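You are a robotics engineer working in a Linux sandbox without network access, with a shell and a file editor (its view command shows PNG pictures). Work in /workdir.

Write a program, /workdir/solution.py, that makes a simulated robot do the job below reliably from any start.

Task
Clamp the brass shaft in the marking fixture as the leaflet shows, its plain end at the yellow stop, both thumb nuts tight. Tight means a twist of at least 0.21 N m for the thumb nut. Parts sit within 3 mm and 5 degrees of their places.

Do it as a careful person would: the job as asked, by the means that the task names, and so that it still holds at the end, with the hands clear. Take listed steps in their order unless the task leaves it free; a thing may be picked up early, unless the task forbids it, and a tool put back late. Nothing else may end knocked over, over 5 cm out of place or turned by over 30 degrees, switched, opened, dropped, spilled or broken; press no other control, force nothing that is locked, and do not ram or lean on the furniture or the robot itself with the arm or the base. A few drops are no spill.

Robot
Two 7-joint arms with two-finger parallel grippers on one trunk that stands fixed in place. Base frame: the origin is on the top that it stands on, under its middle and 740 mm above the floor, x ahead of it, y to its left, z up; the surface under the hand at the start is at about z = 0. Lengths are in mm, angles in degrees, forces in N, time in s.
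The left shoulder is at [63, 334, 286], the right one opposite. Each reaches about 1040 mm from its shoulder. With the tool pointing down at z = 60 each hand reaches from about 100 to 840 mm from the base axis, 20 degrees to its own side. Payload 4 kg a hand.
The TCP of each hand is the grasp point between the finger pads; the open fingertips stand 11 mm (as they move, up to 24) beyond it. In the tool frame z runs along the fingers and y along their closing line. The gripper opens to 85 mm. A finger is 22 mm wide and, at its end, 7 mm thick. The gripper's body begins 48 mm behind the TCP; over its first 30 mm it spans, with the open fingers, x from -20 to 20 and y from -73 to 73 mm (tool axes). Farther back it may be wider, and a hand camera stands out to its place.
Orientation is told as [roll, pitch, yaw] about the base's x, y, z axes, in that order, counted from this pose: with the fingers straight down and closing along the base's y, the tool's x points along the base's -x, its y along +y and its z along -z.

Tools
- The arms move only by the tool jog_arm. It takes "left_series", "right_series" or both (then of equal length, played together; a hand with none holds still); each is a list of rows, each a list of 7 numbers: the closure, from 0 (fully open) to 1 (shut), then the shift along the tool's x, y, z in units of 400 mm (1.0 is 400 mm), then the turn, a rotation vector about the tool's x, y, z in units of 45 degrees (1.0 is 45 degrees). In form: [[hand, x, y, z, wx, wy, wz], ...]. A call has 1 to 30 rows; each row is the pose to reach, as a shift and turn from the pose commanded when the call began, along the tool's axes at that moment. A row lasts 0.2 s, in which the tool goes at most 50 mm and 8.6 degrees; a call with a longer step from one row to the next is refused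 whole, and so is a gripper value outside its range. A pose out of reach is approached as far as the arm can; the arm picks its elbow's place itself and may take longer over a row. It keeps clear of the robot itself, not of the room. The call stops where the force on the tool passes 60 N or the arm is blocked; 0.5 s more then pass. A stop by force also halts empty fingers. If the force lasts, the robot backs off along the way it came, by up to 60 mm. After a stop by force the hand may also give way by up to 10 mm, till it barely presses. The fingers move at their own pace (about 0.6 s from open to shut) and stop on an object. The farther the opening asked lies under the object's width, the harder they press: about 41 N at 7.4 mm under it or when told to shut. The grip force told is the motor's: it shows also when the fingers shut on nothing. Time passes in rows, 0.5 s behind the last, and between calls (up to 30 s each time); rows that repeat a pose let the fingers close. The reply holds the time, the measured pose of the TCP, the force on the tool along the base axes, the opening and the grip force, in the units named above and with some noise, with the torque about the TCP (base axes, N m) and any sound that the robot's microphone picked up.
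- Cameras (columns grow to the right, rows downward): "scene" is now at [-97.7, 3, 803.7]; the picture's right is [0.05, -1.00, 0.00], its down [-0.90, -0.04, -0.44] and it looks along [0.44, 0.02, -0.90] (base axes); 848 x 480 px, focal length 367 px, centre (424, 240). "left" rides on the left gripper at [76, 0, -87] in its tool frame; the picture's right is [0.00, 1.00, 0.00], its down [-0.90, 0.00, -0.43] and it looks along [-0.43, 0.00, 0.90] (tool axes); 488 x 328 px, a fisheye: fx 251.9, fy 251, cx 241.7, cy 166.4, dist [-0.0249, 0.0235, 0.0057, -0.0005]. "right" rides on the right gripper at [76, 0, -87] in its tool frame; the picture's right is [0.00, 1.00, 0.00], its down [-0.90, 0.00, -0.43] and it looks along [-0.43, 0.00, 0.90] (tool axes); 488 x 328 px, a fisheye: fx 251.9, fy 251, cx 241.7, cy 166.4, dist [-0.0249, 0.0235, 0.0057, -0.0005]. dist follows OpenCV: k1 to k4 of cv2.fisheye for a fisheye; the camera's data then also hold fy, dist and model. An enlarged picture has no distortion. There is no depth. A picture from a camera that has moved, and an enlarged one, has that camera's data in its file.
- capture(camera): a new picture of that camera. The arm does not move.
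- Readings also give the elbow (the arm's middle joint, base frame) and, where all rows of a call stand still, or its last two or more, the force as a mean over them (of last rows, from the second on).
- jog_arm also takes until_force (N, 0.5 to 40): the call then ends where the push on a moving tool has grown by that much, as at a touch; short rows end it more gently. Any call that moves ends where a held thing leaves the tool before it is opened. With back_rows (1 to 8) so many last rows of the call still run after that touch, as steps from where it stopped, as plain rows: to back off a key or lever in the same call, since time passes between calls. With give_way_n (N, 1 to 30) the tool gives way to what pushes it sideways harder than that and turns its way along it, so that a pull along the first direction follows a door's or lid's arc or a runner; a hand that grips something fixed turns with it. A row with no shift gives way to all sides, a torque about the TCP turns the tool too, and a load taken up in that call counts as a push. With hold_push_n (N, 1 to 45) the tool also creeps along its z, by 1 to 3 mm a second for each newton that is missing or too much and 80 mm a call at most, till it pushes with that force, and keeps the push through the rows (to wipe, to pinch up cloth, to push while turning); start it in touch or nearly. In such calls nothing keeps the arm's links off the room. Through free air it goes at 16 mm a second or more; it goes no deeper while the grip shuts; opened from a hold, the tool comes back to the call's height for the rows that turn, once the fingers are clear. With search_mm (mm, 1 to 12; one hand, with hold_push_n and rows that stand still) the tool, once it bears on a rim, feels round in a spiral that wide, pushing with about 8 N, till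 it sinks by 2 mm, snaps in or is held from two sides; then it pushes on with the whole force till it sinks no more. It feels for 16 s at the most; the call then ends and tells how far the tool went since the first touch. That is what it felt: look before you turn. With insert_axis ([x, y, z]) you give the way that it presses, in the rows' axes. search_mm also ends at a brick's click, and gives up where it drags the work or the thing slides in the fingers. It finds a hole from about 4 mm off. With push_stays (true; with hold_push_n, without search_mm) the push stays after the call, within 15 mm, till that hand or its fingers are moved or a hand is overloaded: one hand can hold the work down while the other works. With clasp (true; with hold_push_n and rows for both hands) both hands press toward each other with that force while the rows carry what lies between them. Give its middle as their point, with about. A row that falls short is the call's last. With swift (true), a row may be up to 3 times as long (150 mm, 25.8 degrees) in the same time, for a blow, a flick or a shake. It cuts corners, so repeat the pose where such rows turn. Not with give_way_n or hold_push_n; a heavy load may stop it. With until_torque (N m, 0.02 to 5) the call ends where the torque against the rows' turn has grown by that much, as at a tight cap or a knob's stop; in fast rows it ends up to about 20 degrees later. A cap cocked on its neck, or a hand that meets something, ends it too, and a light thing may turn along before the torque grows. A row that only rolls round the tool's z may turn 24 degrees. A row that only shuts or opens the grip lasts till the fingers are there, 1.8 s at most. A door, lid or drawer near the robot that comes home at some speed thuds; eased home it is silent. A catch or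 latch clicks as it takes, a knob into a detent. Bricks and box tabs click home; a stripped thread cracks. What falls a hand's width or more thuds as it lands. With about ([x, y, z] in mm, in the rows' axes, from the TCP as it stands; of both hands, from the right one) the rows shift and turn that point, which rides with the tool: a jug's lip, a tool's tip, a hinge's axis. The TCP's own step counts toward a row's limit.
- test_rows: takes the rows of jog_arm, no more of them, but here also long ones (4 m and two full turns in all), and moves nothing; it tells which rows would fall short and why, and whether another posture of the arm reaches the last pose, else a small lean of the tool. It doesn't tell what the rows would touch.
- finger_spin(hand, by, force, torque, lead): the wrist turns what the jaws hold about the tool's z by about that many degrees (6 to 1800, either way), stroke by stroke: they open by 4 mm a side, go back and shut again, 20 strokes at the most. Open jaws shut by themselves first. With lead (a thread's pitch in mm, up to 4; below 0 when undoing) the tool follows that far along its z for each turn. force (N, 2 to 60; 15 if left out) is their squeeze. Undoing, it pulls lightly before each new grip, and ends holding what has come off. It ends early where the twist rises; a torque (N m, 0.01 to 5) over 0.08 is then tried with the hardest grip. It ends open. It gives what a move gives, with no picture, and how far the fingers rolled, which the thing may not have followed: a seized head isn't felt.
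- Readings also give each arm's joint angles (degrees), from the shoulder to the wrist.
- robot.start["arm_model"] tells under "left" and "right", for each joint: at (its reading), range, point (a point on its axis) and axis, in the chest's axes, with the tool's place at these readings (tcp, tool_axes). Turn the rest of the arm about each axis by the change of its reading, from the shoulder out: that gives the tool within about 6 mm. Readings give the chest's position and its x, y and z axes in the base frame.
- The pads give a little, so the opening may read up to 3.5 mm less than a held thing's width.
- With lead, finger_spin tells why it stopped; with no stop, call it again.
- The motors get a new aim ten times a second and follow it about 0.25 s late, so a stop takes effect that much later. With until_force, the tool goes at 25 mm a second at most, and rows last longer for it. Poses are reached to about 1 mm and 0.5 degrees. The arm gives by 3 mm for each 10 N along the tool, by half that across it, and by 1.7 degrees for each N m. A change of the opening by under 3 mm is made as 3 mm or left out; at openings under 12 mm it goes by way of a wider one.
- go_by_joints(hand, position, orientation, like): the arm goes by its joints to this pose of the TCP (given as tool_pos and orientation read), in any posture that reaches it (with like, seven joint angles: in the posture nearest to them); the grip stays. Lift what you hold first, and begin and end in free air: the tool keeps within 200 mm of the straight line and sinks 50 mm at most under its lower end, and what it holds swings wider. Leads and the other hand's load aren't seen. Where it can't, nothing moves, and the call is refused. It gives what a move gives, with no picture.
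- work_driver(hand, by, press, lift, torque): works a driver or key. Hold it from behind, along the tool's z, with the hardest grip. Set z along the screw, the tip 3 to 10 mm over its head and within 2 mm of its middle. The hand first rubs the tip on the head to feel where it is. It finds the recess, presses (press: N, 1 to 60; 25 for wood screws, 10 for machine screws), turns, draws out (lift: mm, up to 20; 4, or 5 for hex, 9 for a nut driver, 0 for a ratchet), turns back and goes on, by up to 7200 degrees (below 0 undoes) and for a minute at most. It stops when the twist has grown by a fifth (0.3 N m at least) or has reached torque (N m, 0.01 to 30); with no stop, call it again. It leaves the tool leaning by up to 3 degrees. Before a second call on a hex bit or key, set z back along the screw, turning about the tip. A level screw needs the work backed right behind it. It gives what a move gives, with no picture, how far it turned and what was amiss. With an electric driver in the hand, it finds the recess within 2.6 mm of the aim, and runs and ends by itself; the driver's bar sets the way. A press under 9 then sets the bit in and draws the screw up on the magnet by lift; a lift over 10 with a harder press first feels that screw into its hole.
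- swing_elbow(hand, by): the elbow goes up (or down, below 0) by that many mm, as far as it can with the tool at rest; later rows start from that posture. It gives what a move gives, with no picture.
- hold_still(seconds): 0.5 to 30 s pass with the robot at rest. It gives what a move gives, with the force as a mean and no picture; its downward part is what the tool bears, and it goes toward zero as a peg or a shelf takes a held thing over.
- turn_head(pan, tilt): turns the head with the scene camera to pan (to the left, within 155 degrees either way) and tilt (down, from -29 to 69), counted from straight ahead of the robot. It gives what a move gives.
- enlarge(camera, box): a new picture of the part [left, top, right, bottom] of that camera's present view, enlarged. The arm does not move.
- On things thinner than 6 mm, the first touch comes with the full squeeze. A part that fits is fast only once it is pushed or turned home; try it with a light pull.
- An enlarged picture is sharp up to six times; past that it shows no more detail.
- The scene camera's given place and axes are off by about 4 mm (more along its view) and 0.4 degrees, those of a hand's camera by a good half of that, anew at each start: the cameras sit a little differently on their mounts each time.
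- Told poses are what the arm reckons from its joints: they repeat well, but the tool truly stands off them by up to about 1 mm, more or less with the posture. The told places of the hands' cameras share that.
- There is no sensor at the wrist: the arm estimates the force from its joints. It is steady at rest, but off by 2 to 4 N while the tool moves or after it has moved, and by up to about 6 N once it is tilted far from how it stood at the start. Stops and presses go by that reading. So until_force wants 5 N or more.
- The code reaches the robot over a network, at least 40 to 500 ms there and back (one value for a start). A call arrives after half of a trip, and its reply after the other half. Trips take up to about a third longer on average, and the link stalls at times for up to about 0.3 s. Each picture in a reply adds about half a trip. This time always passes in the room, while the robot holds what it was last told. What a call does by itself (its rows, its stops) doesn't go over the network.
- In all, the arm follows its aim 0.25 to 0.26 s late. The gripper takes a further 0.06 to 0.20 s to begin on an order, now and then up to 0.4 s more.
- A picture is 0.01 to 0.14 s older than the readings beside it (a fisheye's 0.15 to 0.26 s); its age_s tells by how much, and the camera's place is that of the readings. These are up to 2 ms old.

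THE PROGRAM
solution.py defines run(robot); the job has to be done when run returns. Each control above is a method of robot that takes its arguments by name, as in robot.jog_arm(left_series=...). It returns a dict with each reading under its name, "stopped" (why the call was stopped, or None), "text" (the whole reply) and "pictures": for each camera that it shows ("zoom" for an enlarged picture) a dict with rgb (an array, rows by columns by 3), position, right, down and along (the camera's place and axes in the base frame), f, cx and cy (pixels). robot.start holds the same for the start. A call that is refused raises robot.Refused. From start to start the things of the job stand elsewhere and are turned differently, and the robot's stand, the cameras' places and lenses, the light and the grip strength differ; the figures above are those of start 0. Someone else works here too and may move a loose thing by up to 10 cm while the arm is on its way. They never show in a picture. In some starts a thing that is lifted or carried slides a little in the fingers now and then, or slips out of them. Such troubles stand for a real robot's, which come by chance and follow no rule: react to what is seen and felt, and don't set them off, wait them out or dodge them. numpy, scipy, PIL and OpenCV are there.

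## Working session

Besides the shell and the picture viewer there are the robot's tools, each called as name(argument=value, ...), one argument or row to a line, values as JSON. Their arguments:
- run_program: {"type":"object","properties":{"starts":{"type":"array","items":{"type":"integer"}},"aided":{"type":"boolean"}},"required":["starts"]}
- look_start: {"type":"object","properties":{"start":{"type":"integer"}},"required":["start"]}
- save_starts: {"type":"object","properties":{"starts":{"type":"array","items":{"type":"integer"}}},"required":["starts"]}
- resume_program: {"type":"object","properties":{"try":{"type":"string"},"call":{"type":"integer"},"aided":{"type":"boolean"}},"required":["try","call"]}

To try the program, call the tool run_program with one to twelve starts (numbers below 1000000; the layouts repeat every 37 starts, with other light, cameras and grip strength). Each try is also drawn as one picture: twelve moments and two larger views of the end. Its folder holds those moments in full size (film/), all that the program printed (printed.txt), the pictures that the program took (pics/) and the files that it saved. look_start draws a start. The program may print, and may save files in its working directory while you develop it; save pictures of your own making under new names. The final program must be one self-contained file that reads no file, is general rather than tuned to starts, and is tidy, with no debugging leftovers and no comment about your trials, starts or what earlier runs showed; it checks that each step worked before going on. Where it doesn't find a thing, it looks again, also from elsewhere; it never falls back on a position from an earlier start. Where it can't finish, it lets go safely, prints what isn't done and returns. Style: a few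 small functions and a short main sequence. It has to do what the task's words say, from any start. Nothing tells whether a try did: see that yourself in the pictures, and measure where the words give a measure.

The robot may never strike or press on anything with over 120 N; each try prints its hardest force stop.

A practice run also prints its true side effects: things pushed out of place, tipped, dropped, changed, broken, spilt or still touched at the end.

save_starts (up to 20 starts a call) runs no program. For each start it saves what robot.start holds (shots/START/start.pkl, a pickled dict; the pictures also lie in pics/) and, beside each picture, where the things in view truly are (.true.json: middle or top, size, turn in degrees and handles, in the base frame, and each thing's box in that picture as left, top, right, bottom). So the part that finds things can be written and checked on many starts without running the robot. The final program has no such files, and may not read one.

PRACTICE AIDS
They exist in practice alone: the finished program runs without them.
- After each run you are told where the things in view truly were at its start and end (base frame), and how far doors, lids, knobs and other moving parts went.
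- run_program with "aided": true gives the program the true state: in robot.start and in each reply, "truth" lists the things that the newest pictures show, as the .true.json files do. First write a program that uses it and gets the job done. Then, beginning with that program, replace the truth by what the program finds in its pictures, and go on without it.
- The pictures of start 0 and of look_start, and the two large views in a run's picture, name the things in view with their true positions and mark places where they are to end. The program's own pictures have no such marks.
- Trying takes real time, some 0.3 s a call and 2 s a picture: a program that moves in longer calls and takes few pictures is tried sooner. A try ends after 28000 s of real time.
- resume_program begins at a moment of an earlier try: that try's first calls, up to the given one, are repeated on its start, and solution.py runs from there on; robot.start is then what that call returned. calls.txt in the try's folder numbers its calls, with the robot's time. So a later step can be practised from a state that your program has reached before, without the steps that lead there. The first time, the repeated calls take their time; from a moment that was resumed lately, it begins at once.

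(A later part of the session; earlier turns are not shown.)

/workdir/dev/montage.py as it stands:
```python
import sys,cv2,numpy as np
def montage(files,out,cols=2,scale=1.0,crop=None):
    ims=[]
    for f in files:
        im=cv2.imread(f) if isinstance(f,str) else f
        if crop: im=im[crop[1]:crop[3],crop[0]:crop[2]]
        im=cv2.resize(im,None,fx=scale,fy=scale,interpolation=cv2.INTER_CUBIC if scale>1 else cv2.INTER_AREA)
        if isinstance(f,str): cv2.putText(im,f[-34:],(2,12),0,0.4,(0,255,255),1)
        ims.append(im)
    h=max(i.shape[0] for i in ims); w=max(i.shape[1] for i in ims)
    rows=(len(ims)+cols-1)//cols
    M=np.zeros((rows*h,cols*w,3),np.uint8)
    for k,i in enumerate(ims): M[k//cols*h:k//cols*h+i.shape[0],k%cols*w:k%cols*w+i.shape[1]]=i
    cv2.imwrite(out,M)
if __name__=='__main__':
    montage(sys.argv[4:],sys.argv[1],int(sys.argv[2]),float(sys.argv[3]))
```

```bash
cd /workdir; cat src/g_bench.py src/i_look.py
```

```text
# ---------------------------------------------------------------- the bench as it is known

WAYS = np.vstack([Z] + [[np.cos(up) * np.cos(a), np.cos(up) * np.sin(a), np.sin(up)]
                        for up, gap in zip(np.radians(range(0, 90, 15)), (5, 15, 15, 15, 30, 30))
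                        for a in np.radians(range(0, 360, gap))])
TABLE = Shape().box([-3000, -3000, -30], [3000, 3000, -PLATE_HEIGHT])
TOPS = 4.0          # a gap over a top is as good as one this many times as wide beside a thing


class Room:
    """Things as they bar the way from above: each reaches down to the table."""

    def __init__(self, things):
        normals = [shape.solids[0][:, :3] @ T[:3, :3].T for shape, T in things if shape in (PLATE, LEAFLET)]
        ways = np.vstack([WAYS] + normals)
        self.ways = np.float32(ways[ways[:, 2] > -0.001].T)
        self.ways[:, 0] *= TOPS
        self.far = np.vstack([(np.float32(apply(T, shape.pieces)) @ self.ways).max(axis=1) for shape, T in things])

    def gaps(self, pieces, pads=0.0, shifts=np.zeros((1, 3))):
        """The least gap between the things and these convex pieces, thickened by pads, for each of the shifts."""
        near = (np.float32(pieces) @ self.ways).min(axis=1) - np.float32(np.outer(pads, dist(self.ways.T, 0)))
        apart = (near[:, None] - self.far).reshape(-1, near.shape[1])
        moved = np.float32(shifts) @ self.ways
        apart = apart[(apart + moved.min(axis=0)).max(axis=1) < 20]
        return (apart + moved[:, None]).max(axis=2, initial=-1e3).min(axis=1, initial=20)


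class Part:
    """A part as it was last seen, from where and how finely; seat is its place in the fixture once it is there."""

    def __init__(self, kind, T, score, view):
        self.kind, self.seat = kind, None
        self.note(T, score, view)

    def note(self, T, score, view):
        self.T, self.score, self.eye, self.grain = T, score, view.eye, view.grain(T[:3, 3])

    @property
    def middle(self):
        return apply(self.T, self.kind.shape.middle)

    @property
    def thing(self):
        return self.kind.shape, self.T

    @property
    def seen_closely(self):
        return dist(self.eye, self.middle) < 280

    def like(self, other):
        return self.kind.colour == other.kind.colour or {self.kind.colour, other.kind.colour} == {"grey", "black"}

    def behind(self, other):
        """Whether the other part would have hidden this one in its picture."""
        return other.kind.shape.hides(apply(inv(other.T), [self.middle]), apply(inv(other.T), self.eye), -1.0)[0]

    def under(self, other, T=None):
        """Whether the other part is in the way of lifting this one, or of lowering it to the pose T."""
        return Room([other.thing]).gaps(apply(self.T if T is None else T, self.kind.shape.pieces), -3.0)[0] < 0


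class Bench:
    """Where the plate, the leaflet and the parts are."""

    def __init__(self, scene, view):
        self.plate, self.mat = find_plate(view), find_mat(scene)
        self.leaflet = find_leaflet(view, self.plate, self.mat)
        self.parts, self.last_view = [], view

    def things(self, but=()):
        return [(TRUNK, np.eye(4)), (LEAFLET, self.leaflet), (PLATE, self.plate), (TRAYS, self.plate)] + [
            part.thing for part in self.parts if part not in but]

    def loose(self):
        return [part for part in self.parts if part.seat is None]

    def ground(self, places):
        """The height of the plate, a tray or the mat at these places."""
        at = apply(inv(self.plate), places)[..., None, :2]
        inside = ((at > FLOORS[:, 0, :2]) & (at < FLOORS[:, 1, :2])).all(axis=-1)
        return self.plate[2, 3] + np.where(inside, FLOORS[:, 1, 2], -PLATE_HEIGHT).max(axis=-1)

    def rested(self, view, kind, T):
        """The pose level in a seat or on the ground, if the picture, which tells little of depth, bears that out as well."""
        R = kind.levelled(T, 300)
        corners, sight = apply(R, kind.shape.pieces), R[:3, 3] - view.T[:3, 3]
        ground = self.ground(corners if R is T else apply(R, kind.shape.middle))
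        gap = (corners[..., 2] - ground).min()
        if kind.shape.pins and R[2, 2] > 0.999 and ground.max() > 10 and gap < -5:      # its pins are in holes
            gap += 10
        gap = next(((R - seat)[2, 3] for seat in self.plate @ kind.seats if kind.misfit(R, seat) < 2.5), gap)
        R = fit([view], kind.shape, pose(-sight * gap / sight[2]) @ R, [2, 2, 0.3, 0.05, 0.05, 3], (2, 1, 0.5))
        surely = gap < (3.5 if kind in (WASHER, NUT) else -7)
        if surely or gap < 7 and agreement(view, kind.shape, R) > agreement(view, kind.shape, T) - 0.07:
            return R
        return kind.levelled(T, 100)

    def lacking(self):
        """The kinds of which not all parts have been seen clearly."""
        return [kind for kind in KINDS
                if sum(p.kind is kind and (p.score >= SURE or p.seat is not None) for p in self.parts) < len(kind.seats)]

    def covered(self, part):
        return any(part.under(other) for other in self.parts if other is not part)

    def doubts(self, part):
        """Whether the part is unclear, is one too many, seems to lie under another or may be in a seat."""
        extra = sum(other.kind is part.kind for other in self.parts) > len(part.kind.seats)
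        seated = any(part.kind.misfit(part.T, self.plate @ seat) < 3 for seat in part.kind.seats)
        return part.score < SURE or extra or seated or self.covered(part)

    def follow_plate(self, view, doubt=6):
        """Takes the plate's pose from a close picture, since the arm's own error changes with its posture."""
        view.things = view.robot + [part.thing for part in self.parts]
        plate = fit([view], PLATE, slid(view, PLATE, self.plate, doubt), [2, 2, 1, 0.1, 0.1, 1], (2, 2, 1, 1, 0.5, 0.5))
        if agreement(view, PLATE, plate) < 0.42:
            return False
        self.plate = frame(plate[:3, 3], plate[:3, 1], Z)
        for part in self.parts:
            if part.seat is not None:
                part.T = self.plate @ part.seat
        return True

    def fixed(self):
        return self.things(but=self.parts)[:3] + [part.thing for part in self.parts if part.seat is not None]

    def filled(self, seat):
        return any(part.seat is seat for part in self.parts)

    def review(self, view, part):
        """Takes the part's pose and score from this picture, if it shows the part well enough."""
        kind, shape = part.kind, part.kind.shape
        view.things = view.robot + self.fixed() + [p.thing for p in self.loose() if p.score > SURE and not p.like(part)]
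        share = view.share(shape, part.T)
        if share > 0.6 and view.grain(part.middle) < max(0.7, part.grain):
            fits = [fit([view], shape, part.T @ flip, [5, 5, 5, 4, 4, 10], (5, 4, 3, 2, 1, 1, 0.5)) for flip in kind.flips]
            settled = fits[0] if part.seen_closely and part.score > SURE else None      # it takes a clear sign to turn it round
            T = max(fits, key=lambda T: belief(view, kind, T) + 0.025 * (T is settled))
            nearer = part.eye == self.last_view.eye and dist(view.eye[:2], part.eye[:2]) < 30
            if nearer and part.score and dist(apply(T, shape.middle), part.middle) < 6:
                T = fit([view, self.last_view], shape, T, [3, 3, 3, 3, 3, 5], (2, 1, 0.5, 0.5))
            score = belief(view, kind, T)
            if score > LIKELY or share > 0.85:
                part.note(self.rested(view, kind, T), score, view)

    def discount_plate(self, view):
        """Marks the colours of the plate's flanges and printed rings as unsure, since they look like parts."""
        for colour, z, low, high in (("black", 4, (0, 94), (66, 121)), ("grey", 18, (25, 38), (50, 62))):
            pixels = np.argwhere(view.colours[colour])
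            at = np.abs(apply(inv(self.plate), view.on_level(pixels[:, ::-1], z)))[:, :2]
            view.colours[colour][tuple(pixels[((at >= low) & (at < high)).all(axis=1)].T)] = 0.5

    def finds(self, view, kind, point, radius):
        """The parts of this kind that the picture may show round the point."""
        def wanted(places):
            near = dist(places, view.eye) < min(1.4 * view.f, 2.4 * view.eye[2])
            return near & on_mat(self.mat, places, 10) & (dist(places[:, :2], point[:2]) < radius)
        poses = kind.lying + kind.leaning * (kind in self.lacking())
        found = [Part(kind, self.rested(view, kind, T), score - 0.02, view)
                 for score, T in search(view, kind, poses, self.ground, wanted) if score > LIKELY]
        walls = Room([thing for thing in view.things if thing[0] in (TRUNK, STAND, LEAFLET)])
        return [part for part in found if walls.gaps(apply(part.T, kind.shape.pieces), -4.0)[0] > 0]

    def keep_likeliest(self, parts):
        """Keeps those of the parts that are neither one too many nor a likelier one seen twice."""
        self.parts = []
        for part in sorted(parts, key=lambda p: (p.seat is None, -p.score)):
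            rivals, seats = sum(p.kind is part.kind for p in self.parts), part.kind.seats
            spare = all(map(self.filled, seats)) or rivals >= len(seats) + 2 * (part.score > SURE + 0.1)
            double = any(part.like(other) and (part.behind(other) or other.behind(part)) for other in self.loose())
            if part.seat is not None or part.score > LIKELY and not spare and not double:
                self.parts.append(part)

    def note_seated(self):
        """Counts as fitted what was seen from close by in its seat; a nut counts only once it is tight."""
        for part in self.loose():
            for seat in part.kind.seats if part.seen_closely and part.kind is not NUT else ():
                if not self.filled(seat) and part.kind.misfit(part.T, self.plate @ seat) < 0.8:
                    part.seat, part.T = seat, self.plate @ seat

    def spot(self, view, kinds, point=0 * Z, radius=np.inf):
        """Checks the known parts and the open seats against the picture and searches it round the point for these kinds."""
        self.discount_plate(view)
        guesses = [Part(kind, self.plate @ seat, 0, view) for kind in kinds for seat in kind.seats if not self.filled(seat)]
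        for part in self.loose() + guesses:
            self.review(view, part)
        unclear = [part.kind for part in self.loose() if part.eye == view.eye and part.score < SURE]
        kinds = [kind for kind in KINDS if kind in kinds + unclear and not all(map(self.filled, kind.seats))]
        view.things, self.last_view = view.robot + self.fixed(), view
        found = [part for kind in kinds for part in self.finds(view, kind, point, radius)]
        self.keep_likeliest(self.parts + found + [part for part in guesses if part.score > SURE])
        self.note_seated()


# ---------------------------------------------------------------- moving about and looking

AREA = np.array([[-110, -740], [620, 700]])       # the part of the table that is searched


class Scout:
    """Parks the arms, finds the bench, and moves one arm at a time over it.

    held is the move whose part is in a hand, origin the pose in which the hand took it.
    """

    def __init__(self, robot):
        self.robot, self.arms = robot, (Arm(robot, "left"), Arm(robot, "right"))
        self.held = self.origin = self.bench = self.planner = None

    def get_ready(self):
        for arm in self.arms:
            arm.rise(arm.parking[2, 3])
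            arm.raise_elbow()
        for arm in sorted(self.arms, key=lambda arm: -abs(arm.T[1, 3])):
            arm.go(arm.arc(arm.polar(arm.T, arm.q), arm.polar(arm.parking, np.zeros(7))))
            arm.raise_elbow()
            self.gauge(arm)
        if not any(map(self.find_bench, (0, 10, -10))):
            raise Trouble("the plate and the leaflet could not be made out")

    def route(self, arm, goal):
        """A path to the goal; where there is none from here, the arm first rises and makes for its parking place."""
        with contextlib.suppress(Blocked):
            return self.planner.route(arm, goal, self.held)
        if stride(arm.T, arm.parking) < 0.5:
            raise Blocked(f"the {arm.side} arm found no clear path")
        arm.rise(arm.parking[2, 3])
        arm.raise_elbow()
        arm.go(self.planner.route(arm, arm.parking, self.held))
        arm.raise_elbow()
        return self.planner.route(arm, goal, self.held)

    def travel(self, arm, goal, end=None):
        """Brings the arm to the goal, provided that it can go on from there to the end."""
        for other in self.arms:
            if other is not arm:
                self.park(other)
        near = dist(arm.T[:2, 3], goal[:2, 3]) < 6 and turns(arm.T, goal) < 8
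        try:
            path = line(arm.T, goal) if near else self.route(arm, goal)
            if end is not None and not arm.can_follow(path + line(goal, end)):
                raise Blocked(f"the {arm.side} arm would come too near to the robot itself")
        except Blocked:
            self.planner.shunned.append((arm, goal, 1.0))
            raise
        arm.go(path)
        if not near:
            arm.raise_elbow()

    def face(self, point, away):
        """Brings a hand's camera to face the point from this far, each time from elsewhere; gives that arm."""
        for arm, tool in itertools.islice(self.planner.viewpoints(self.arms, point, away), 4):
            with contextlib.suppress(Blocked):
                self.travel(arm, tool)
                yield arm

    def park(self, arm):
        if stride(arm.T, arm.parking) > 0.5:
            arm.go(self.route(arm, arm.parking))
            arm.raise_elbow()
            arm.set_opening(85)

    def in_the_way(self):
        return [(TRUNK, np.eye(4))] + [thing for arm in self.arms for thing in arm.in_the_way()]

    def look(self, arm, point, radius):
        arm.rest()
        return View(arm.picture(point, radius), self.in_the_way(), arm.mount)

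    def inspect(self, arm, point, radius, kinds):
        """Looks at the point and brings what is known of the plate and the parts there up to date; gives the eye."""
        view = self.look(arm, point, radius)
        if dist(point[:2], self.bench.plate[:2, 3]) < 100:
            self.bench.follow_plate(view)
        self.bench.spot(view, kinds, point, radius + 25)
        return view.eye

    def scene(self):
        return View(self.robot.capture(camera="scene")["pictures"]["scene"], [])

    def overview(self):
        """The whole area from the head's camera, joined from six enlarged pictures."""
        view = self.scene()
        whole = np.array(view.rgb.shape[1::-1])
        corners = np.clip(view.project(list(itertools.product(*AREA.T, [0]))), 0, whole)
        low, high = corners.min(axis=0), corners.max(axis=0)
        size = whole * ((high - low + [16, 8]) / (whole * [3, 2])).max()
        tiles = itertools.product(*map(np.linspace, low, high - size, (3, 2)))
        boxes = [np.r_[corner, corner + size].round().astype(int).tolist() for corner in tiles]
        pictures = [self.robot.enlarge(camera="scene", box=box)["pictures"]["zoom"] for box in boxes]
        return from_above(pictures, self.in_the_way(), *AREA)

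    def gauge(self, arm):
        """Finds how the hand's camera sits on its mount, from where it shows the finger pads."""
        for opening in (70, 60, 50):
            arm.set_opening(opening)
            view, shape = View(arm.picture(arm.T[:3, 3], opening / 2 + 25), []), pad_shape(arm.width)
            T = best_fit(view, shape, arm.T, [range(-6, 7, 2)] * 2 + [[0]] * 4, [3, 3, 3, 0.1, 0.1, 0.1], (2, 1.5, 1, 0.5), arm.T)
            if agreement(view, shape, T) > 0.5:
                arm.mount = inv(view.T) @ arm.T @ inv(T) @ view.T
                return arm.set_opening(85)
        raise Trouble(f"the {arm.side} hand's camera could not be gauged")

    def find_bench(self, pan):
        """Finds the plate, the mat and the leaflet with the head at this pan; gives whether a closer look bears that out."""
        for arm in self.arms:
            self.park(arm)
        self.robot.turn_head(pan=pan, tilt=69)
        try:
            self.bench = Bench(self.scene(), self.overview())
        except (ValueError, cv2.error):         # one of them is not in the picture
            return False
        self.planner, middle = Planner(self.bench, self.arms), self.bench.plate[:3, 3]
        return any(self.bench.follow_plate(self.look(arm, middle, 130), 14) for arm in self.face(middle, 240))

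    def survey(self, needed):
        """Looks from the head, from the parked hands and then from closer by, until the needed kind and all others are found."""
        for arm in self.arms:
            self.park(arm)
        view = self.overview()
        seen = fit([view], BOTH, self.bench.plate, [10, 10, 8, 0.4, 0.4, 1], (10, 8, 6, 4, 3, 2, 1, 1))
        view.T = self.bench.plate @ inv(seen) @ view.T
        self.bench.leaflet = find_leaflet(view, self.bench.plate, self.bench.mat)
        self.bench.spot(view, self.bench.lacking())
        for arm in self.arms:
            self.bench.spot(self.look(arm, apply(arm.T @ CAMERA, [0, -70, 400]), 220), KINDS)
        places = [(np.array([x, y, 0]), 380, 200) for y in (-500, -250, 0, 250, 500) for x in (170, 400)]
        places += [(apply(self.bench.plate @ seat, kind.shape.middle), 200, 90)
                   for kind in self.bench.lacking()[:1] for seat in kind.seats]
        visited = []
        for _ in range(2 * len(places)):
            doubtful = [part for part in self.bench.loose()
                        if part not in visited and not part.seen_closely and (part.kind is needed or self.bench.doubts(part))][:1]
            if not doubtful and not (self.bench.lacking() and places):
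                break
            for part in doubtful:
                part.score, visited = min(part.score, SURE - 0.1), visited + [part]
            point, away, radius = (doubtful[0].middle, 230, 80) if doubtful else places.pop()
            for arm in itertools.islice(self.face(point, away), 1):
                self.inspect(arm, point, radius, KINDS if doubtful else self.bench.lacking())
```

```bash
cd /workdir; sed -n '520,760p' runs/040_start101/calls.txt | cut -c1-150; ls runs/040_start101/pics | sed -n '1,5p'; cat dev/debug.py
```

```text
520 719.8 s enlarge
521 721.4 s jog_arm
522 722.2 s jog_arm
523 723.0 s jog_arm
524 723.8 s jog_arm
525 725.7 s jog_arm
526 788.3 s finger_spin
527 859.5 s finger_spin
528 889.3 s finger_spin
529 890.0 s jog_arm
530 904.8 s finger_spin
531 906.1 s jog_arm
532 907.9 s jog_arm
533 908.9 s hold_still
534 909.0 s enlarge
535 912.0 s jog_arm
536 912.1 s test_rows
537 918.7 s jog_arm
538 923.3 s jog_arm
539 924.6 s swing_elbow
540 930.6 s go_by_joints
541 931.8 s jog_arm
542 931.9 s test_rows
543 932.0 s test_rows
544 935.3 s jog_arm
545 936.4 s hold_still
546 936.5 s enlarge
547 937.7 s test_rows
548 937.8 s test_rows
549 939.2 s jog_arm
550 940.3 s hold_still
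551 940.3 s enlarge
552 942.7 s jog_arm
553 943.5 s jog_arm
554 944.3 s jog_arm
555 945.0 s jog_arm
556 947.2 s jog_arm
557 948.6 s jog_arm
558 950.2 s jog_arm
559 951.4 s jog_arm
560 952.5 s hold_still
561 952.6 s enlarge
562 953.5 s test_rows
563 956.4 s jog_arm
564 957.5 s hold_still
565 958.5 s hold_still
566 958.6 s test_rows
567 960.1 s jog_arm
568 960.2 s test_rows
569 963.8 s jog_arm
570 965.0 s jog_arm
571 965.0 s capture
572 965.2 s enlarge
573 965.3 s enlarge
574 965.4 s enlarge
575 965.5 s enlarge
576 965.6 s enlarge
577 965.7 s enlarge
578 969.8 s hold_still
579 969.9 s enlarge
580 971.7 s hold_still
581 971.8 s enlarge
582 972.7 s test_rows
583 977.7 s jog_arm
584 978.8 s hold_still
585 978.8 s enlarge
586 981.5 s jog_arm
587 981.6 s test_rows
588 986.6 s jog_arm
589 986.7 s test_rows
590 986.8 s test_rows
591 993.4 s jog_arm
592 997.7 s swing_elbow
593 998.8 s hold_still
594 998.9 s enlarge
595 1000.9 s jog_arm
596 1001.0 s test_rows
597 1001.1 s test_rows
598 1004.4 s jog_arm
599 1005.9 s swing_elbow
600 1006.9 s hold_still
601 1007.0 s enlarge
602 1008.8 s test_rows
603 1008.9 s test_rows
604 1012.2 s jog_arm
605 1013.3 s hold_still
606 1013.4 s enlarge
607 1015.9 s jog_arm
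608 1016.6 s jog_arm
609 1017.4 s jog_arm
610 1018.2 s jog_arm
611 1020.3 s jog_arm
612 1021.5 s jog_arm
613 1023.2 s jog_arm
614 1024.6 s jog_arm
615 1025.6 s hold_still
616 1025.8 s enlarge
617 1026.7 s test_rows
618 1030.7 s jog_arm
619 1031.8 s hold_still
620 1031.8 s enlarge
621 1033.6 s jog_arm
622 1036.3 s jog_arm
623 1037.3 s jog_arm
624 1038.9 s jog_arm
625 1039.9 s hold_still
626 1040.0 s enlarge
627 1041.8 s test_rows
628 1041.9 s test_rows
629 1043.5 s jog_arm
630 1044.5 s hold_still
631 1044.6 s enlarge
632 1046.3 s test_rows
633 1047.3 s jog_arm
634 1048.3 s hold_still
635 1048.4 s enlarge
636 1052.2 s jog_arm
637 1053.4 s jog_arm
638 1055.1 s jog_arm
639 1056.4 s jog_arm
640 1057.5 s hold_still
641 1057.6 s enlarge
642 1058.7 s test_rows
643 1060.0 s jog_arm
644 1061.1 s hold_still
645 1061.2 s enlarge
646 1062.8 s jog_arm
647 1065.4 s jog_arm
648 1066.4 s jog_arm
649 1068.0 s jog_arm
650 1069.0 s hold_still
651 1069.1 s enlarge
652 1070.7 s test_rows
653 1071.4 s jog_arm
654 1072.5 s hold_still
655 1072.6 s enlarge
656 1074.2 s test_rows
657 1075.2 s jog_arm
658 1076.2 s hold_still
659 1076.3 s enlarge
660 1078.7 s jog_arm
661 1079.4 s jog_arm
662 1081.6 s jog_arm
663 1082.8 s jog_arm
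664 1084.0 s jog_arm
665 1085.3 s jog_arm
666 1086.4 s hold_still
667 1086.5 s enlarge
668 1088.1 s jog_arm
669 1089.2 s hold_still
670 1089.3 s enlarge
671 1090.9 s jog_arm
672 1093.3 s jog_arm
673 1094.3 s jog_arm
674 1095.9 s jog_arm
675 1096.9 s hold_still
676 1097.0 s enlarge
677 1098.7 s test_rows
678 1098.8 s test_rows
679 1100.2 s jog_arm
680 1101.3 s hold_still
681 1101.4 s enlarge
682 1103.5 s test_rows
683 1104.5 s jog_arm
684 1105.5 s hold_still
685 1105.6 s enlarge
686 1108.0 s jog_arm
687 1108.7 s jog_arm
688 1109.5 s jog_arm
689 1110.3 s jog_arm
690 1112.4 s jog_arm
691 1113.6 s jog_arm
692 1114.8 s jog_arm
693 1116.0 s jog_arm
694 1117.0 s hold_still
695 1117.1 s enlarge
696 1118.1 s test_rows
697 1119.2 s jog_arm
698 1120.3 s hold_still
699 1120.3 s enlarge
700 1122.3 s jog_arm
701 1124.6 s jog_arm
702 1125.8 s jog_arm
703 1127.4 s jog_arm
704 1128.5 s hold_still
705 1128.5 s enlarge
706 1130.1 s test_rows
707 1130.9 s jog_arm
708 1132.0 s hold_still
709 1132.0 s enlarge
710 1134.1 s test_rows
711 1135.2 s jog_arm
712 1136.3 s hold_still
713 1136.3 s enlarge
714 1139.2 s jog_arm
715 1140.0 s jog_arm
716 1140.8 s jog_arm
717 1141.6 s jog_arm
718 1143.7 s jog_arm
719 1144.9 s jog_arm
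720 1146.6 s jog_arm
721 1147.9 s jog_arm
722 1149.0 s hold_still
723 1149.1 s enlarge
724 1150.8 s jog_arm
725 1151.8 s hold_still
726 1151.9 s enlarge
727 1153.5 s jog_arm
728 1156.1 s jog_arm
729 1157.1 s jog_arm
730 1158.6 s jog_arm
731 1159.7 s hold_still
732 1159.8 s enlarge
733 1161.3 s test_rows
734 1162.0 s jog_arm
735 1163.1 s hold_still
736 1163.2 s enlarge
737 1165.1 s test_rows
738 1166.1 s jog_arm
739 1167.1 s hold_still
740 1167.2 s enlarge
741 1169.6 s jog_arm
742 1170.5 s jog_arm
743 1171.2 s jog_arm
744 1173.4 s jog_arm
745 1174.6 s jog_arm
746 1176.2 s jog_arm
747 1177.6 s jog_arm
748 1178.7 s hold_still
749 1178.8 s enlarge
750 1180.4 s jog_arm
751 1181.4 s hold_still
752 1181.5 s enlarge
753 1183.1 s jog_arm
754 1185.5 s jog_arm
755 1186.4 s jog_arm
756 1188.0 s jog_arm
757 1189.1 s hold_still
758 1189.2 s enlarge
759 1190.6 s test_rows
760 1191.3 s jog_arm
000_left.json
000_left.png
000_right.json
000_right.png
000_scene.json
# ---- development wrapper (not part of the final program)
import pickle, time, traceback, builtins, os
np.set_printoptions(suppress=True, linewidth=200, precision=1)
LOG=open('log.txt','a'); STATE={'n':0,'t0':time.time(),'clock':0,'calls':0}; VIEWS=[]
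def say(*a):
    LOG.write(f"[{STATE['clock']:.0f}s c{STATE['calls']}] "+' '.join(str(x) for x in a)+'\n'); LOG.flush()
def p6(T): return '('+' '.join(f'{v:.1f}' for v in T[:3,3])+' | '+' '.join(f'{v:.1f}' for v in turn_of(T))+')'
def pp(p): return f"{p.kind.name.split()[-1]}({' '.join(f'{v:.1f}' for v in p.middle)} T{angle(p.T[:3,2],Z):.0f} s{p.score:.2f})"
def draw(view,items,name):
    im=np.ascontiguousarray((view.rgb[:,:,::-1]*255).astype(np.uint8)); keep=view.things
    for sh,T in items:
        view.things=view.robot+[t for t in keep if t[0] is not sh]
        _,u,_,w=view.expect(sh,T)
        for p,ww in list(zip(u,w))[::2]: cv2.circle(im,tuple(np.round(p*8).astype(int)),6,(255,0,255) if ww==w.max() else (255,255,0),-1,cv2.LINE_AA,3)
    view.things=keep; STATE['n']+=1; name=f"v{STATE['n']:03d}_{name}"; cv2.putText(im,name,(3,14),0,.5,(0,255,255),1); cv2.imwrite(name+'.jpg',im,[1,90]); return name
def wrap(cls,name,before=None,after=None):
    f=getattr(cls,name)
    def g(self,*a,**k):
        b=before(self,*a,**k) if before else None
        r=f(self,*a,**k)
        if after: after(self,r,b,*a,**k)
        return r
    setattr(cls,name,g)
def dump_view(v): return dict(rgb=(v.rgb*255+.5).astype(np.uint8),f=v.f,centre=v.centre,told=v.T,T=v.T)
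def dump_bench(B): return dict(plate=B.plate,mat=B.mat,leaflet=B.leaflet,parts=[(KINDS.index(p.kind),p.T,p.score,p.seat) for p in B.parts])
def record(name,view,**k):
    J=STATE['job']; pickle.dump(dict(view=dump_view(view),arms=[(a.q,a.T,a.width) for a in J.arms],truth=STATE.get('truth'),**k),open(name+'.pkl','wb'))
def after_spot(B,r,b,view,kinds,*near):
    n=draw(view,[p.thing for p in B.parts],'spot'); record(n,view,before=b,after=dump_bench(B),kinds=[KINDS.index(k) for k in kinds],near=near)
    say(n,' '.join(pp(p) for p in B.parts if p.eye==view.eye),'lack',[k.name for k in B.lacking()])
wrap(Bench,'spot',lambda B,*a:dump_bench(B),after_spot)
def after_look(J,v,b,*a): STATE['view']=v
wrap(Scout,'look',None,after_look)
wrap(Scout,'overview',lambda J:STATE.update(job=J))
wrap(Scout,'gauge',None,lambda J,r,b,arm:say('cal',arm.side,'mount',p6(arm.mount)))
wrap(Scout,'find_bench',None,lambda J,r,b,pan:say('plate',p6(J.bench.plate)))
def tr(p):
    T=[t for t in STATE.get('truth') or [] if p.kind.name.split()[-1] in t['name']]
    t=min(T,key=lambda t:dist(t['centre'],p.middle)) if T else None
    return f"TRUE{np.array(t['centre'])-p.middle}T{t['tilt']}" if t else ''
def pm(m): return f"{pp(m.part)} {'seat' if m.seat is not None else 'ASIDE'} {m.arm.side} w{m.width} c{m.cost:.1f} L{angle((m.start@m.grasp)[:3,2],-Z):.0f}/{angle((m.goal@m.grasp)[:3,2],-Z):.0f}"
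wrap(Planner,'next_move',None,lambda P,m,b,*a:say('plan',pm(m),tr(m.part)))
_ch=Fitter.check_hold
def check_hold(J,*a):
    m=J.held; P0=J.bench.plate; before=dump_bench(J.bench)
    try: return _ch(J,*a)
    finally:
        v=STATE['view']; n=draw(v,[m.part.thing,(PLATE,J.bench.plate)],'hold'); record(n,v,before=before,grasp=m.grasp,kind=KINDS.index(m.part.kind),side=m.arm.side,T=m.part.T,width=m.width)
        mid=pose(apply(inv(m.grasp),m.part.kind.shape.middle)); v.things=v.robot+J.bench.fixed()
        say(n,'slip',p6(inv(mid)@inv(m.arm.T)@m.part.T@m.grasp@mid),f'a{agreement(v,m.part.kind.shape,m.part.T):.2f} w{m.arm.width}','plate',p6(inv(P0)@J.bench.plate),pm(J.held) if J.held else None,tr(m.part))
Fitter.check_hold=check_hold
wrap(Arm,'note',None,lambda A,r,b,reply:setattr(A,'force',np.array(reply[A.side+'_ft_force'])))
wrap(Arm,'touch',lambda A,*a:(0,A.T[:3,3],A.force),lambda A,r,b,s,*a,**k:say('touch',f'left {r:.1f}','moved',A.T[:3,3]-b[1],'dF',A.force-b[2]) if r>1 or a[0]<3 else 0)
wrap(Arm,'feel',lambda A:A.T[:3,3],lambda A,r,b:say('FEEL moved',A.T[:3,3]-b))
wrap(Arm,'settle',lambda A,g:STATE['calls'],lambda A,r,b,g:say('settle',STATE['calls']-b,(A.T-g)[:3,3],f'{turns(A.T,g):.1f}'))
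wrap(Arm,'set_opening',lambda A,o:(A.opening,A.T[:3,3],A.force),lambda A,r,b,o:say('  grip',b[0],'->',o,'w',A.width,'moved',A.T[:3,3]-b[1],'dF',A.force-b[2]) if o<b[0] and b[0]<70 and A.width>o+2 else 0)
wrap(Fitter,'take',None,lambda J,r,b,m:say('took w',m.arm.width))
wrap(Fitter,'release',None,lambda J,r,b,m:say('confirm',pp(m.part),'SEATED' if m.part.seat is not None else 'loose',p6(inv(m.goal)@m.part.T) if m.part.seat is None else '',tr(m.part)))
_go=Arm.go
def go(A,path):
    T0,q0=A.T,A.q
    try: _go(A,path)
    except Trouble: say('NOGO from',p6(T0),q0,'to',p6(path[-1]),len(path),'at',p6(A.T),A.q); raise
Arm.go=go
wrap(Scout,'survey',None,lambda J,r,b,*a:say('surveyed; leaflet',p6(J.bench.leaflet),[t['centre'] for t in STATE.get('truth') or [] if 'leaf' in t['name']]))
_sp=Arm.spin
def spin(A,by,torque):
    r=_sp(A,by,torque); m=STATE.get('tight'); say('  spin',by,torque,'left %.1f'%(A.T[2,3]-(m.goal@m.grasp)[2,3])); return r
Arm.spin=spin
wrap(Fitter,'tighten',lambda J,m:STATE.update(tight=m))
_tv=Scout.travel
def travel(J,arm,goal,*a):
    try: return _tv(J,arm,goal,*a)
    except Blocked as e: say('BLOCKED',e,p6(arm.T),p6(goal)); raise
Scout.travel=travel
class Spy:
    def __init__(s,robot):
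        s.robot=robot; s.start=robot.start; s.Refused=robot.Refused; STATE['truth']=robot.start.get('truth')
        pickle.dump({k:v for k,v in robot.start.items() if k!='pictures'},open('start.pkl','wb'))
    def __getattr__(s,name):
        def call(**k):
            STATE['calls']+=1; r=getattr(s.robot,name)(**k); STATE['clock']=r.get('clock',STATE['clock'])
            if r.get('truth'): STATE['truth']=r['truth']
            extra=[l for l in r['text'].splitlines() if not re.match(r'(clock|left_|right_|chest|head pan)',l)]
            extra=[l for l in extra if not re.search('joints allow|stops so far|^stopped',l)]
            if name=='test_rows':
                if 'fall short' in r['text']: say('TEST',r['text'][:230])
                return r
            if name in('finger_spin','go_by_joints') or 'search_mm' in k or r.get('stopped') and 'as much as was asked' not in r['stopped'] or 'sound' in r['text']: say(name,'stopped:',r.get('stopped'),'|',' '.join(extra)[:600],r.get('left_tool_pos'),r.get('right_tool_pos'))
            return r
        return call
import re
_run=run
def print(*a):
    say('PRINT',*a); builtins.print(*a); STATE['troubles']=STATE.get('troubles',0)+1
    if STATE['troubles']==globals().get('MAXT',10): raise KeyError('too many troubles')
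class Far:
    T=pose([0,0,2000]); eye=(0,0,2000)
    def grain(s,p): return 1.0
_fill=fill
def fill(J,kind,seat,*a):
    if J.bench.filled(seat): return
    start={k:v for k,v in J.robot.start.items()}
    pickle.dump(dict(start=start,bench=dump_bench(J.bench),arms=[(a.mount,a.opening) for a in J.arms]),open(f"state_c{STATE['calls']}.pkl",'wb'))
    say('FILL',kind.name); _fill(J,kind,seat,*a)
def resumed(J,robot):
    S=pickle.load(open(RESUME,'rb')); now=robot.start; robot.start=S['start']; J.robot=robot; J.held=None; J.arms=Arm(robot,'left'),Arm(robot,'right'); STATE['job']=J
    for a,(m,o) in zip(J.arms,S['arms']): a.mount,a.opening=m,o; a.note(now)
    B=J.bench=Bench.__new__(Bench); b=S['bench']; B.plate,B.mat,B.leaflet,B.parts=b['plate'],b['mat'],b['leaflet'],[]
    for k,T,sc,seat in b['parts']:
        p=Part(KINDS[k],T,sc,Far()); p.seat=None if seat is None else min(KINDS[k].seats,key=lambda s:np.abs(s-seat).sum()); B.parts.append(p)
    B.last_view=Far(); J.planner=Planner(B,J.arms); STATE['calls']=int(RESUME.split('_c')[-1][:-4]); pickle.dump({k:v for k,v in robot.start.items() if k!='pictures'},open('start.pkl','wb'))
    J.get_ready=lambda:0
RESUME=globals().get('RESUME')
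if RESUME: Fitter.__init__=resumed
def run(robot):
    try: _run(Spy(robot))
    except Exception: say(traceback.format_exc()); builtins.print('CRASH',traceback.format_exc()[-300:])
```

```bash
cd /workdir; ls runs/040_start101/pics/*zoom.png | awk -F/ '{print $NF}' | awk -F_ '$1>=590 && $1<=740' | tr '\n' ' '; cd runs/040_start101/pics; ../../../dev/py ../../../dev/montage.py /tmp/m1.png 4 0.45 $(ls *zoom.png | awk -F_ '$1>=590 && $1<=740 && !($1>=620 && $1<=625)' | head -20)
```

```text
593_zoom.png 598_zoom.png 609_zoom.png 620_zoom.png 621_zoom.png 622_zoom.png 623_zoom.png 624_zoom.png 625_zoom.png 627_zoom.png 629_zoom.png 633_zoom.png 642_zoom.png 649_zoom.png 654_zoom.png 665_zoom.png 669_zoom.png 675_zoom.png 680_zoom.png 684_zoom.png 690_zoom.png 694_zoom.png 700_zoom.png 705_zoom.png 709_zoom.png 717_zoom.png 720_zoom.png 726_zoom.png 731_zoom.png 735_zoom.png 
```

View /tmp/m1.png

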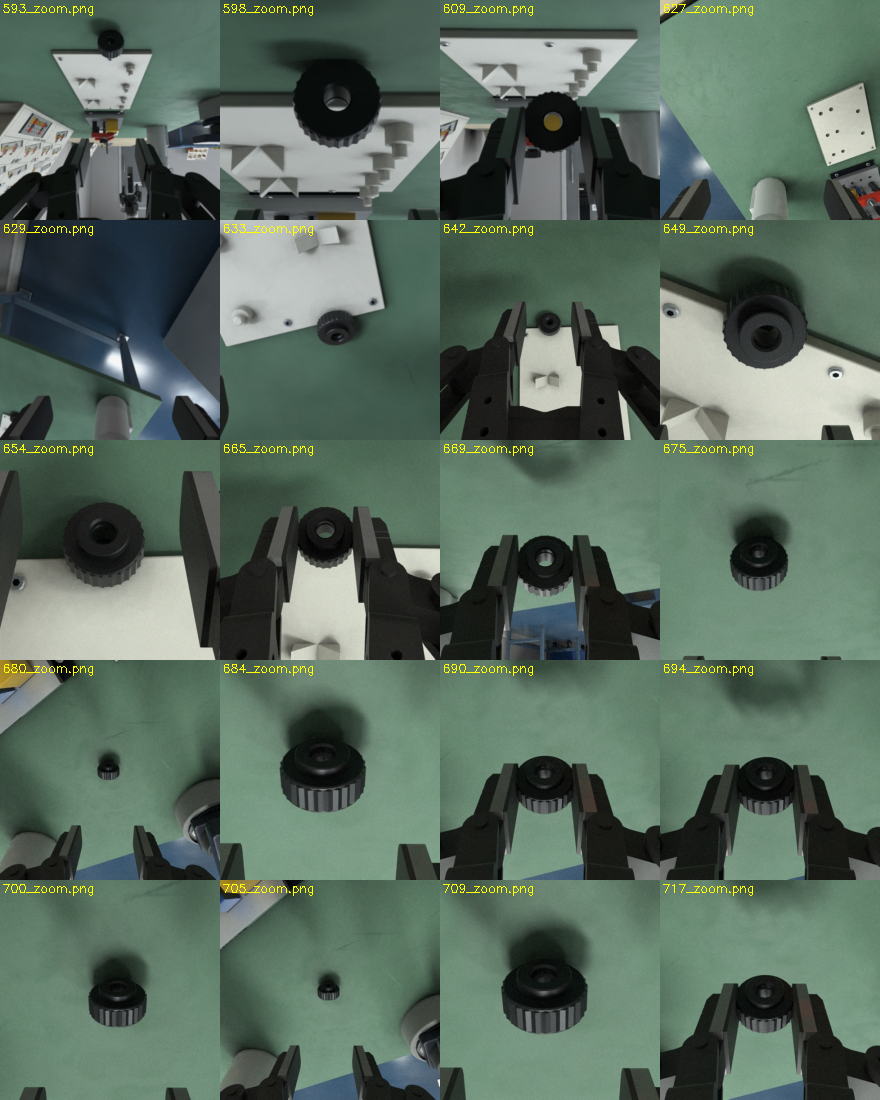

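```bash
cd /workdir; cat src/d_things.py; cd runs/040_start101/pics; ../../../dev/py ../../../dev/montage.py /tmp/m2.png 6 0.35 $(ls *zoom.png | awk -F_ '$1>=720' | head -48); ls *zoom.png | awk -F_ '$1>=720' | wc -l
```

```text
# ---------------------------------------------------------------- the things of the job

def slab(x, y, low, high):
    return [(x[0], low), (x[1], low), (x[1], high), (x[0], high)], y


def pinned(shape, *xs):
    shape.foot = -0.2
    for x in xs:
        shape.rod([x, 0, -10], [x, 0, 0], 4, (1, None))
        shape.pins += [[x, 0, -depth] for depth in range(2, 10)]
    return shape


def bored(shape, height, radius):
    return shape.hole([0, 0, height], Z, radius).hole([0, 0, 0], -Z, radius)


def plate_shape():
    shape = Shape().prism(*slab((-62.5, 62.5), (-100, 100), -14, 0)).prism(*slab((-62.5, 62.5), (-116.5, 116.5), -18, -14))
    for x, y in itertools.product((-37.5, -12.5, 12.5, 37.5), range(-75, 76, 25)):
        if (x, abs(y)) != (12.5, 50):
            shape.hole([x, y, 0], Z, 4.25)
    for x, y in itertools.product((-45, 45), (-108.5, 108.5)):
        shape.hole([x, y, -13], Z, 4.7)
    return shape.rod([4.5, -50, 0], [4.5, -50, 77], 4, (None, 1)).rod([4.5, 50, 0], [4.5, 50, 77], 4, (None, 1))


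def add_trays(shape):
    shape.prism(*slab((-62.5, 68.5), (156.5, 333.5), -18, -2)).prism(*slab((-75, 55), (-367, -152), -18, -12))
    for y in (-176, -232, -288, -344):
        shape.rod([-50, y, -12], [-50, y, -2.5], 7).rod([-50, y, -2.5], [-50, y, 10], 3.7)
    for y in (-217, -307):
        shape.prism([(5, -12), (35, -12), (35, -1), (20, -12 + 0.1), (5, -1)], (y - 5, y + 5), 0.5, [(0, 3, 4), (1, 2, 3)])
    return shape


PLATE, TRAYS, BOTH = plate_shape(), add_trays(Shape(5)), add_trays(plate_shape())       # from the middle of the plate's top
PLATE_HEIGHT = 18
FLOORS = np.array([(c.min(axis=0), c.max(axis=0)) for c in PLATE.corners[:2] + TRAYS.corners[:2]])
WALL = Shape(1000).box([15, -3000, -30], [100, 3000, 2000])      # from the mat's far edge
LEAFLET = Shape(10).prism([(0, 0), (193, 0), (96, 265)], (-210, 210))     # from the middle of its front foot


class Kind:
    """A sort of part.

    rests: how it can lie, each a tilt and the span of turns about the vertical that look different;
    faces: where it can be gripped, each a closing axis, a width and the corners of the patch that the pads touch;
    alike: the turn about its own z after which it is the same again (0 if it is round);
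    seats: its poses on the plate; offset: from a seat to where the hand is to bring it;
    entry: how far it sinks from the first touch to there; flips: turns after which its body looks much the same;
    leans: tilts in which it may end up propped on something.
    """

    def __init__(self, name, colour, shape, rests, faces, alike, seats, entry, offset=0 * Z, flips=(), leans=()):
        self.name, self.colour, self.shape, self.faces = name, colour, shape, faces
        self.alike, self.seats, self.entry, self.offset = alike, seats, entry, offset
        body = shape.middle * [1, 1, 0] + Z * (max(shape.foot, 0) + shape.pieces[..., 2].max()) / 2
        self.flips = [pose(body, turn) @ pose(-body) for turn in (0 * Z, *flips)]
        shape.paint = colour if colour in PAINTS else None
        self.rests = [self.grounded(tilt) for tilt, _ in rests]
        self.lying, self.leaning = ([pose(turn=Z * a) @ self.grounded(tilt)
                                     for tilt, span in tilts for a in np.arange(0, span, 200 / shape.size)]
                                    for tilts in (rests, [(tilt, 360) for tilt in leans]))

    def grounded(self, tilt):
        """The pose with this tilt that has the part's middle over the origin and its lowest point level with it."""
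        T = pose(turn=tilt) @ pose(-self.shape.middle)
        return raised(T, -apply(T, self.shape.pieces)[..., 2].min())

    def levelled(self, T, leeway):
        """The pose, set level about the part's middle if it nearly is; small parts may be off by more."""
        ups = [s * axis for axis in T[:3, :3].T for s in (1, -1)] if self.alike else [
            T[:3, 2], -T[:3, 2], unit(Z - T[:3, 2] * T[2, 2])]
        up, middle = max(ups, key=lambda way: way[2]), apply(T, self.shape.middle)
        tilt = angle(up, Z)
        return pose(middle, unit(np.cross(up, Z)) * tilt) @ pose(-middle) @ T if tilt < leeway / self.shape.size ** 1.1 else T

    def tilt(self, T):
        """By how much the part must be tipped to stand as in its seat."""
        return abs(angle(T[:3, 2], Z) - angle(self.seats[0][:3, 2], Z))

    def misfit(self, T, seat):
        """How far the pose is from the seat, in shares of what is allowed (3 mm, 5 degrees)."""
        turn = turns(self.twins(T), seat).min() if self.alike else angle(T[:3, 2], seat[:3, 2])
        return max(dist(apply(T, self.shape.middle), apply(seat, self.shape.middle)) / 3, turn / 5)

    def twins(self, T):
        """The poses that can't be told from this one; of a round part, some with a level y axis."""
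        if not self.alike:
            T = frame(T[:3, 3], np.cross(Z, T[:3, 2]) if abs(T[2, 2]) < 0.9999 else Y, T[:3, 2])
        return np.array([T @ pose(turn=Z * a) for a in range(0, 360, self.alike or 15)])


def pair(x, z):
    return [pose([x, y, z]) for y in (-50, 50)]


UP, OVER, SIDE, END = (0, 0, 0), (180, 0, 0), (90, 0, 0), (0, 90, 0)
BLOCK_RESTS = [(UP, 180), (SIDE, 360), (END, 360), (OVER, 180)]
VEE_OUTLINE = [(-20, 0), (20, 0), (20, 30.5), (16, 30.5), (0, 14.5), (-16, 30.5), (-20, 30.5)]

STOP = Kind("end stop", "yellow", pinned(Shape().prism(*slab((-20, 20), (-10, 10), 0, 40.5), 1.0), -12.5, 12.5), BLOCK_RESTS,
            [(X, 40, (0, -9, 1), (0, 9, 39.5)), (Y, 20, (-19, 0, 1), (19, 0, 39.5))], 180, [pose([-25, -75, 0])], 10,
            flips=[90 * Y, 180 * Y, 270 * Y])
VEE = Kind("vee block", "blue",
           pinned(Shape().prism(VEE_OUTLINE, (-10, 10), 0.7, [(0, 1, 2, 3, 4), (0, 1, 4, 5, 6)]), -12.5, 12.5),
           BLOCK_RESTS, [(X, 40, (0, -9.5, 1), (0, 9.5, 30)), (Y, 20, (-19, 0, 1), (19, 0, 17))], 180, pair(-25, 0), 10,
           flips=[180 * X])
POST = Kind("heel post", "black", pinned(Shape(1.5).rod([0, 0, 0], [0, 0, 43.5], 9, (1, 1)), 0),
            [(UP, 1), (SIDE, 360), (OVER, 1)], [(Y, 18, (0, 0, 1), (0, 0, 42.5))], 0, pair(37.5, 0), 10, flips=[180 * X])
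SHAFT = Kind("shaft", "yellow", Shape().rod([0, 0, 0], [0, 0, 128], 12, (1, 1)).rod([0, 0, 128], [0, 0, 148], 7.3, (None, 1)),
             [(SIDE, 360)], [(Y, 24, (0, 0, 58), (0, 0, 78))], 0, [pose([-25, -66.2, 31.5], -90 * X)], 21, offset=5.5 * Y,
             leans=[(90 + a) * X for a in (-25, -12, 12, 25)])
STRAP = Kind("strap", "red", bored(Shape().prism([(-38, 0), (43, 0), (43, 15), (-20, 15), (-38, 6)], (-11, 11)), 15, 5),
             [(UP, 360), (SIDE, 360), ((-90, 0, 0), 360), (OVER, 360)],
             [(Y, 22, (-20, 0, 0.5), (30, 0, 14.5)), (Z, 15, (-20, -10.5, 7.5), (30, 10.5, 7.5))], 360, pair(4.5, 43.5), 33.5,
             flips=180 * np.eye(3), leans=[a * Y for a in (-42, -20, 20, 42)])
WASHER = Kind("washer", "grey", bored(Shape(1.2).rod([0, 0, 0], [0, 0, 5], 11, (0.3, 0.3)), 5, 4.9), [(UP, 1)],
              [(Y, 22, (0, 0, 0.3), (0, 0, 4.7))], 0, pair(4.5, 58.5), 10.5, offset=8 * Z, leans=[25 * X])
NUT = Kind("thumb nut", "black",
           bored(Shape(1.2, 3.9).rod([0, 0, 4], [0, 0, 15], 14.3, (1, 1)).rod([0, 0, 0], [0, 0, 4], 9, (0.3, None)), 15, 5),
           [(UP, 1), (SIDE, 360), (OVER, 1)], [(Y, 27, (0, 0, 4.5), (0, 0, 14.5))], 0, pair(4.5, 63.5), 13.5,
           flips=[180 * X], leans=[25 * X])
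KINDS = [STOP, VEE, POST, SHAFT, STRAP, WASHER, NUT]        # in the leaflet's order


# ---------------------------------------------------------------- finding things

SURE, LIKELY = 0.6, 0.38      # scores


def outline_scores(view, shape, T, anchor, spots):
    """How well the shape's outline would lie on edges with its anchor moved to each of these pixels."""
    _, u, normals, weights = (a[::max(1, len(a) // 70)] for a in view.expect(shape, T, anywhere=True))
    return view.edges_at(u - view.project(anchor), normals, spots) @ np.float32(weights / weights.sum())


def spots_of(view, colour, half, gap):
    """Pixels, about a gap apart, round which a square of this half width (mm) mostly has the colour."""
    grain = view.T[2, 3] / view.f
    stride, side = max(1, round(gap / grain)), 2 * round(half / grain) + 1
    maybe, sure = (cv2.blur(f(view.colours[colour]), (side, side))[::stride, ::stride] for f in (np.ceil, np.floor))
    return np.argwhere((maybe > 0.5) & (sure > 0.1))[:, ::-1] * stride


def find_plate(view):
    """The plate's pose; the trays beside it tell its two ends apart."""
    spots = spots_of(view, "grey", 50, 2)
    guesses = []
    for turn in range(-90, 90, 2):
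        T = pose([*view.on_level(np.median(spots, axis=0), PLATE_HEIGHT)], Z * turn)
        scores = outline_scores(view, PLATE, T, T[:3, 3], spots)
        guesses.append((scores.max(), turn, *view.on_level(spots[scores.argmax()], PLATE_HEIGHT)))
    fits = [fit([view], PLATE, pose(at, Z * (turn + half)), [10, 10, 0.1, 0.1, 0.1, 5], (6, 4, 3, 2, 1))
            for _, turn, *at in sorted(guesses)[-4:] for half in (0, 180)]
    return max(fits, key=lambda T: agreement(view, BOTH, T))


def find_mat(view):
    """The corners of the green mat."""
    green = cv2.morphologyEx(view.colours["green"].astype(np.uint8), cv2.MORPH_OPEN, np.ones((17, 17)))
    return view.on_level(cv2.convexHull(cv2.findNonZero(green))[:, 0], 0)[:, :2]


def on_mat(mat, places, margin=0.0):
    planes = ConvexHull(mat).equations
    return (places[..., :2] @ planes[:, :2].T + planes[:, 2] < -margin).all(axis=-1)


def find_leaflet(view, plate, mat):
    """The pose of the leaflet that stands behind the plate, from the two corners of its foot."""
    paper = cv2.morphologyEx(np.uint8(view.colours["grey"] > 0), cv2.MORPH_OPEN, np.ones((7, 7)))
    pixels = np.argwhere(paper[::2, ::2]) * 2
    patch = cv2.connectedComponents(cv2.dilate(paper, np.ones((13, 13))))[1][tuple(pixels.T)]
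    places = view.on_level(pixels[:, ::-1], 0)
    x, y, _ = apply(inv(plate), places).T
    behind = on_mat(mat, places, 10) & view.shows(places) & (x > 110)
    behind &= patch == np.bincount(patch[behind]).argmax()
    left, right = (places[np.argmax(np.where(behind, side * y - 1.5 * x, -1e6))] for side in (1, -1))
    return fit([view], LEAFLET, frame((left + right) / 2, left - right, Z), [10, 10, 0.1, 0.1, 0.1, 3], (10, 6, 4, 2))


def placed(view, kind, rest, pixel, ground):
    """The pose of a part that rests like this on the ground and shows its middle at this pixel."""
    height = apply(rest, kind.shape.middle)[2]
    level = ground(view.on_level(pixel, height + 8))
    return pose(view.on_level(pixel, level + height) - Z * height) @ rest


def unlike(poses, order):
    """Of the poses' numbers in this order, the first two for each tilt that are well turned against each other."""
    chosen = []
    for i in order:
        alike = [j for j in chosen if poses[i][2, :3] @ poses[j][2, :3] > 0.999]
        if len(alike) < 2 and all(abs(turn_of(poses[i] @ inv(poses[j]))[2]) > 40 for j in alike):
            chosen.append(i)
    return chosen


def best_guess(view, kind, guesses):
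    """The score and the pose of the best fit that begins from one of the guesses."""
    fits = [fit([view], kind.shape, T, [5, 5, 5, 4, 4, 10], (4, 3, 3, 2, 2, 1, 1)) for T in guesses]
    fits = [max(fits, key=lambda T: belief(view, kind, T))]
    if view.T[2, 3] < 350:      # from this near it shows whether it lies on something
        fits.append(fit([view], kind.shape, fits[0], [12, 12, 12, 4, 4, 10], (2, 2, 1, 1)))
    score, T = max(((belief(view, kind, T), T) for T in fits), key=lambda f: f[0])
    aslant = kind in (WASHER, NUT) and abs(T[2, 2]) < 0.96 and angle(view.eye - T[:3, 3], Z) > 47
    return score * (0.7 if aslant else 1), T        # from far aside, the trays' edges look like small tipped parts


def search(view, kind, poses, ground, wanted):
    """Scores and poses of the parts of this kind that the picture shows in about these poses, at the wanted places."""
    spots = spots_of(view, kind.colour, 7, 1.5)
    spots = spots[wanted(view.on_level(spots, 15))]
    spots = spots[view.shows(view.on_level(spots, 22))]
    if not len(spots):
        return []
    places, scores, found = view.on_level(spots, 15), np.zeros((len(poses), len(spots)), np.float32), []
    cells = np.unique((places[:, :2] - places[:, :2].min(axis=0)) // (view.T[2, 3] / 7), axis=0, return_inverse=True)[1].ravel()
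    for cell, (i, rest) in itertools.product(np.unique(cells), enumerate(poses)):
        T = placed(view, kind, rest, spots[cells == cell].mean(axis=0), ground)
        scores[i, cells == cell] = outline_scores(view, kind.shape, T, apply(T, kind.shape.middle), spots[cells == cell])
    while len(found) < 10 and scores.max() > 0.3 and sum(score > SURE for score, _ in found) <= len(kind.seats):
        away = dist(places, places[scores.max(axis=0).argmax()])
        near = np.where(away < 0.7 * kind.shape.size, scores, 0)
        good = [i for i in unlike(poses, np.argsort(-near.max(axis=1))) if near[i].max() > 0.7 * near.max()]
        found.append(best_guess(view, kind, [placed(view, kind, poses[i], spots[near[i].argmax()], ground) for i in good]))
        scores[:, away < max(13, 0.7 * kind.shape.size)] = 0
    return found


def belief(view, kind, T):
    """How well the picture bears out a part at this pose; what is mostly out of sight or lies oddly counts for less."""
    edges, share = agreement(view, kind.shape, T), view.share(kind.shape, T)
    maybe, sure, beyond = view.filling(kind.shape, T, kind.colour)
    credit = max(0, edges - 0.55)       # a clear outline makes up for colours that are lost in the gloss
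    filled = min(1, (maybe + credit / 2) / 0.85) ** 2 * min(1, (sure + credit) / 0.25)
    score = edges * filled if kind is WASHER else (0.3 + 0.7 * edges) * filled * (1 - beyond)
    if kind.shape.pins:     # they tell which way up it is, and can't be sunk in the mat
        score *= 1 + 0.15 * view.steel(kind.shape, T) - np.clip(-0.03 * (apply(T, kind.shape.pieces)[..., 2].min() + 4), 0, 0.15)
    return score * min(1, share / 0.6) * (1 if kind.tilt(T) < 11 else 0.94)


50
```

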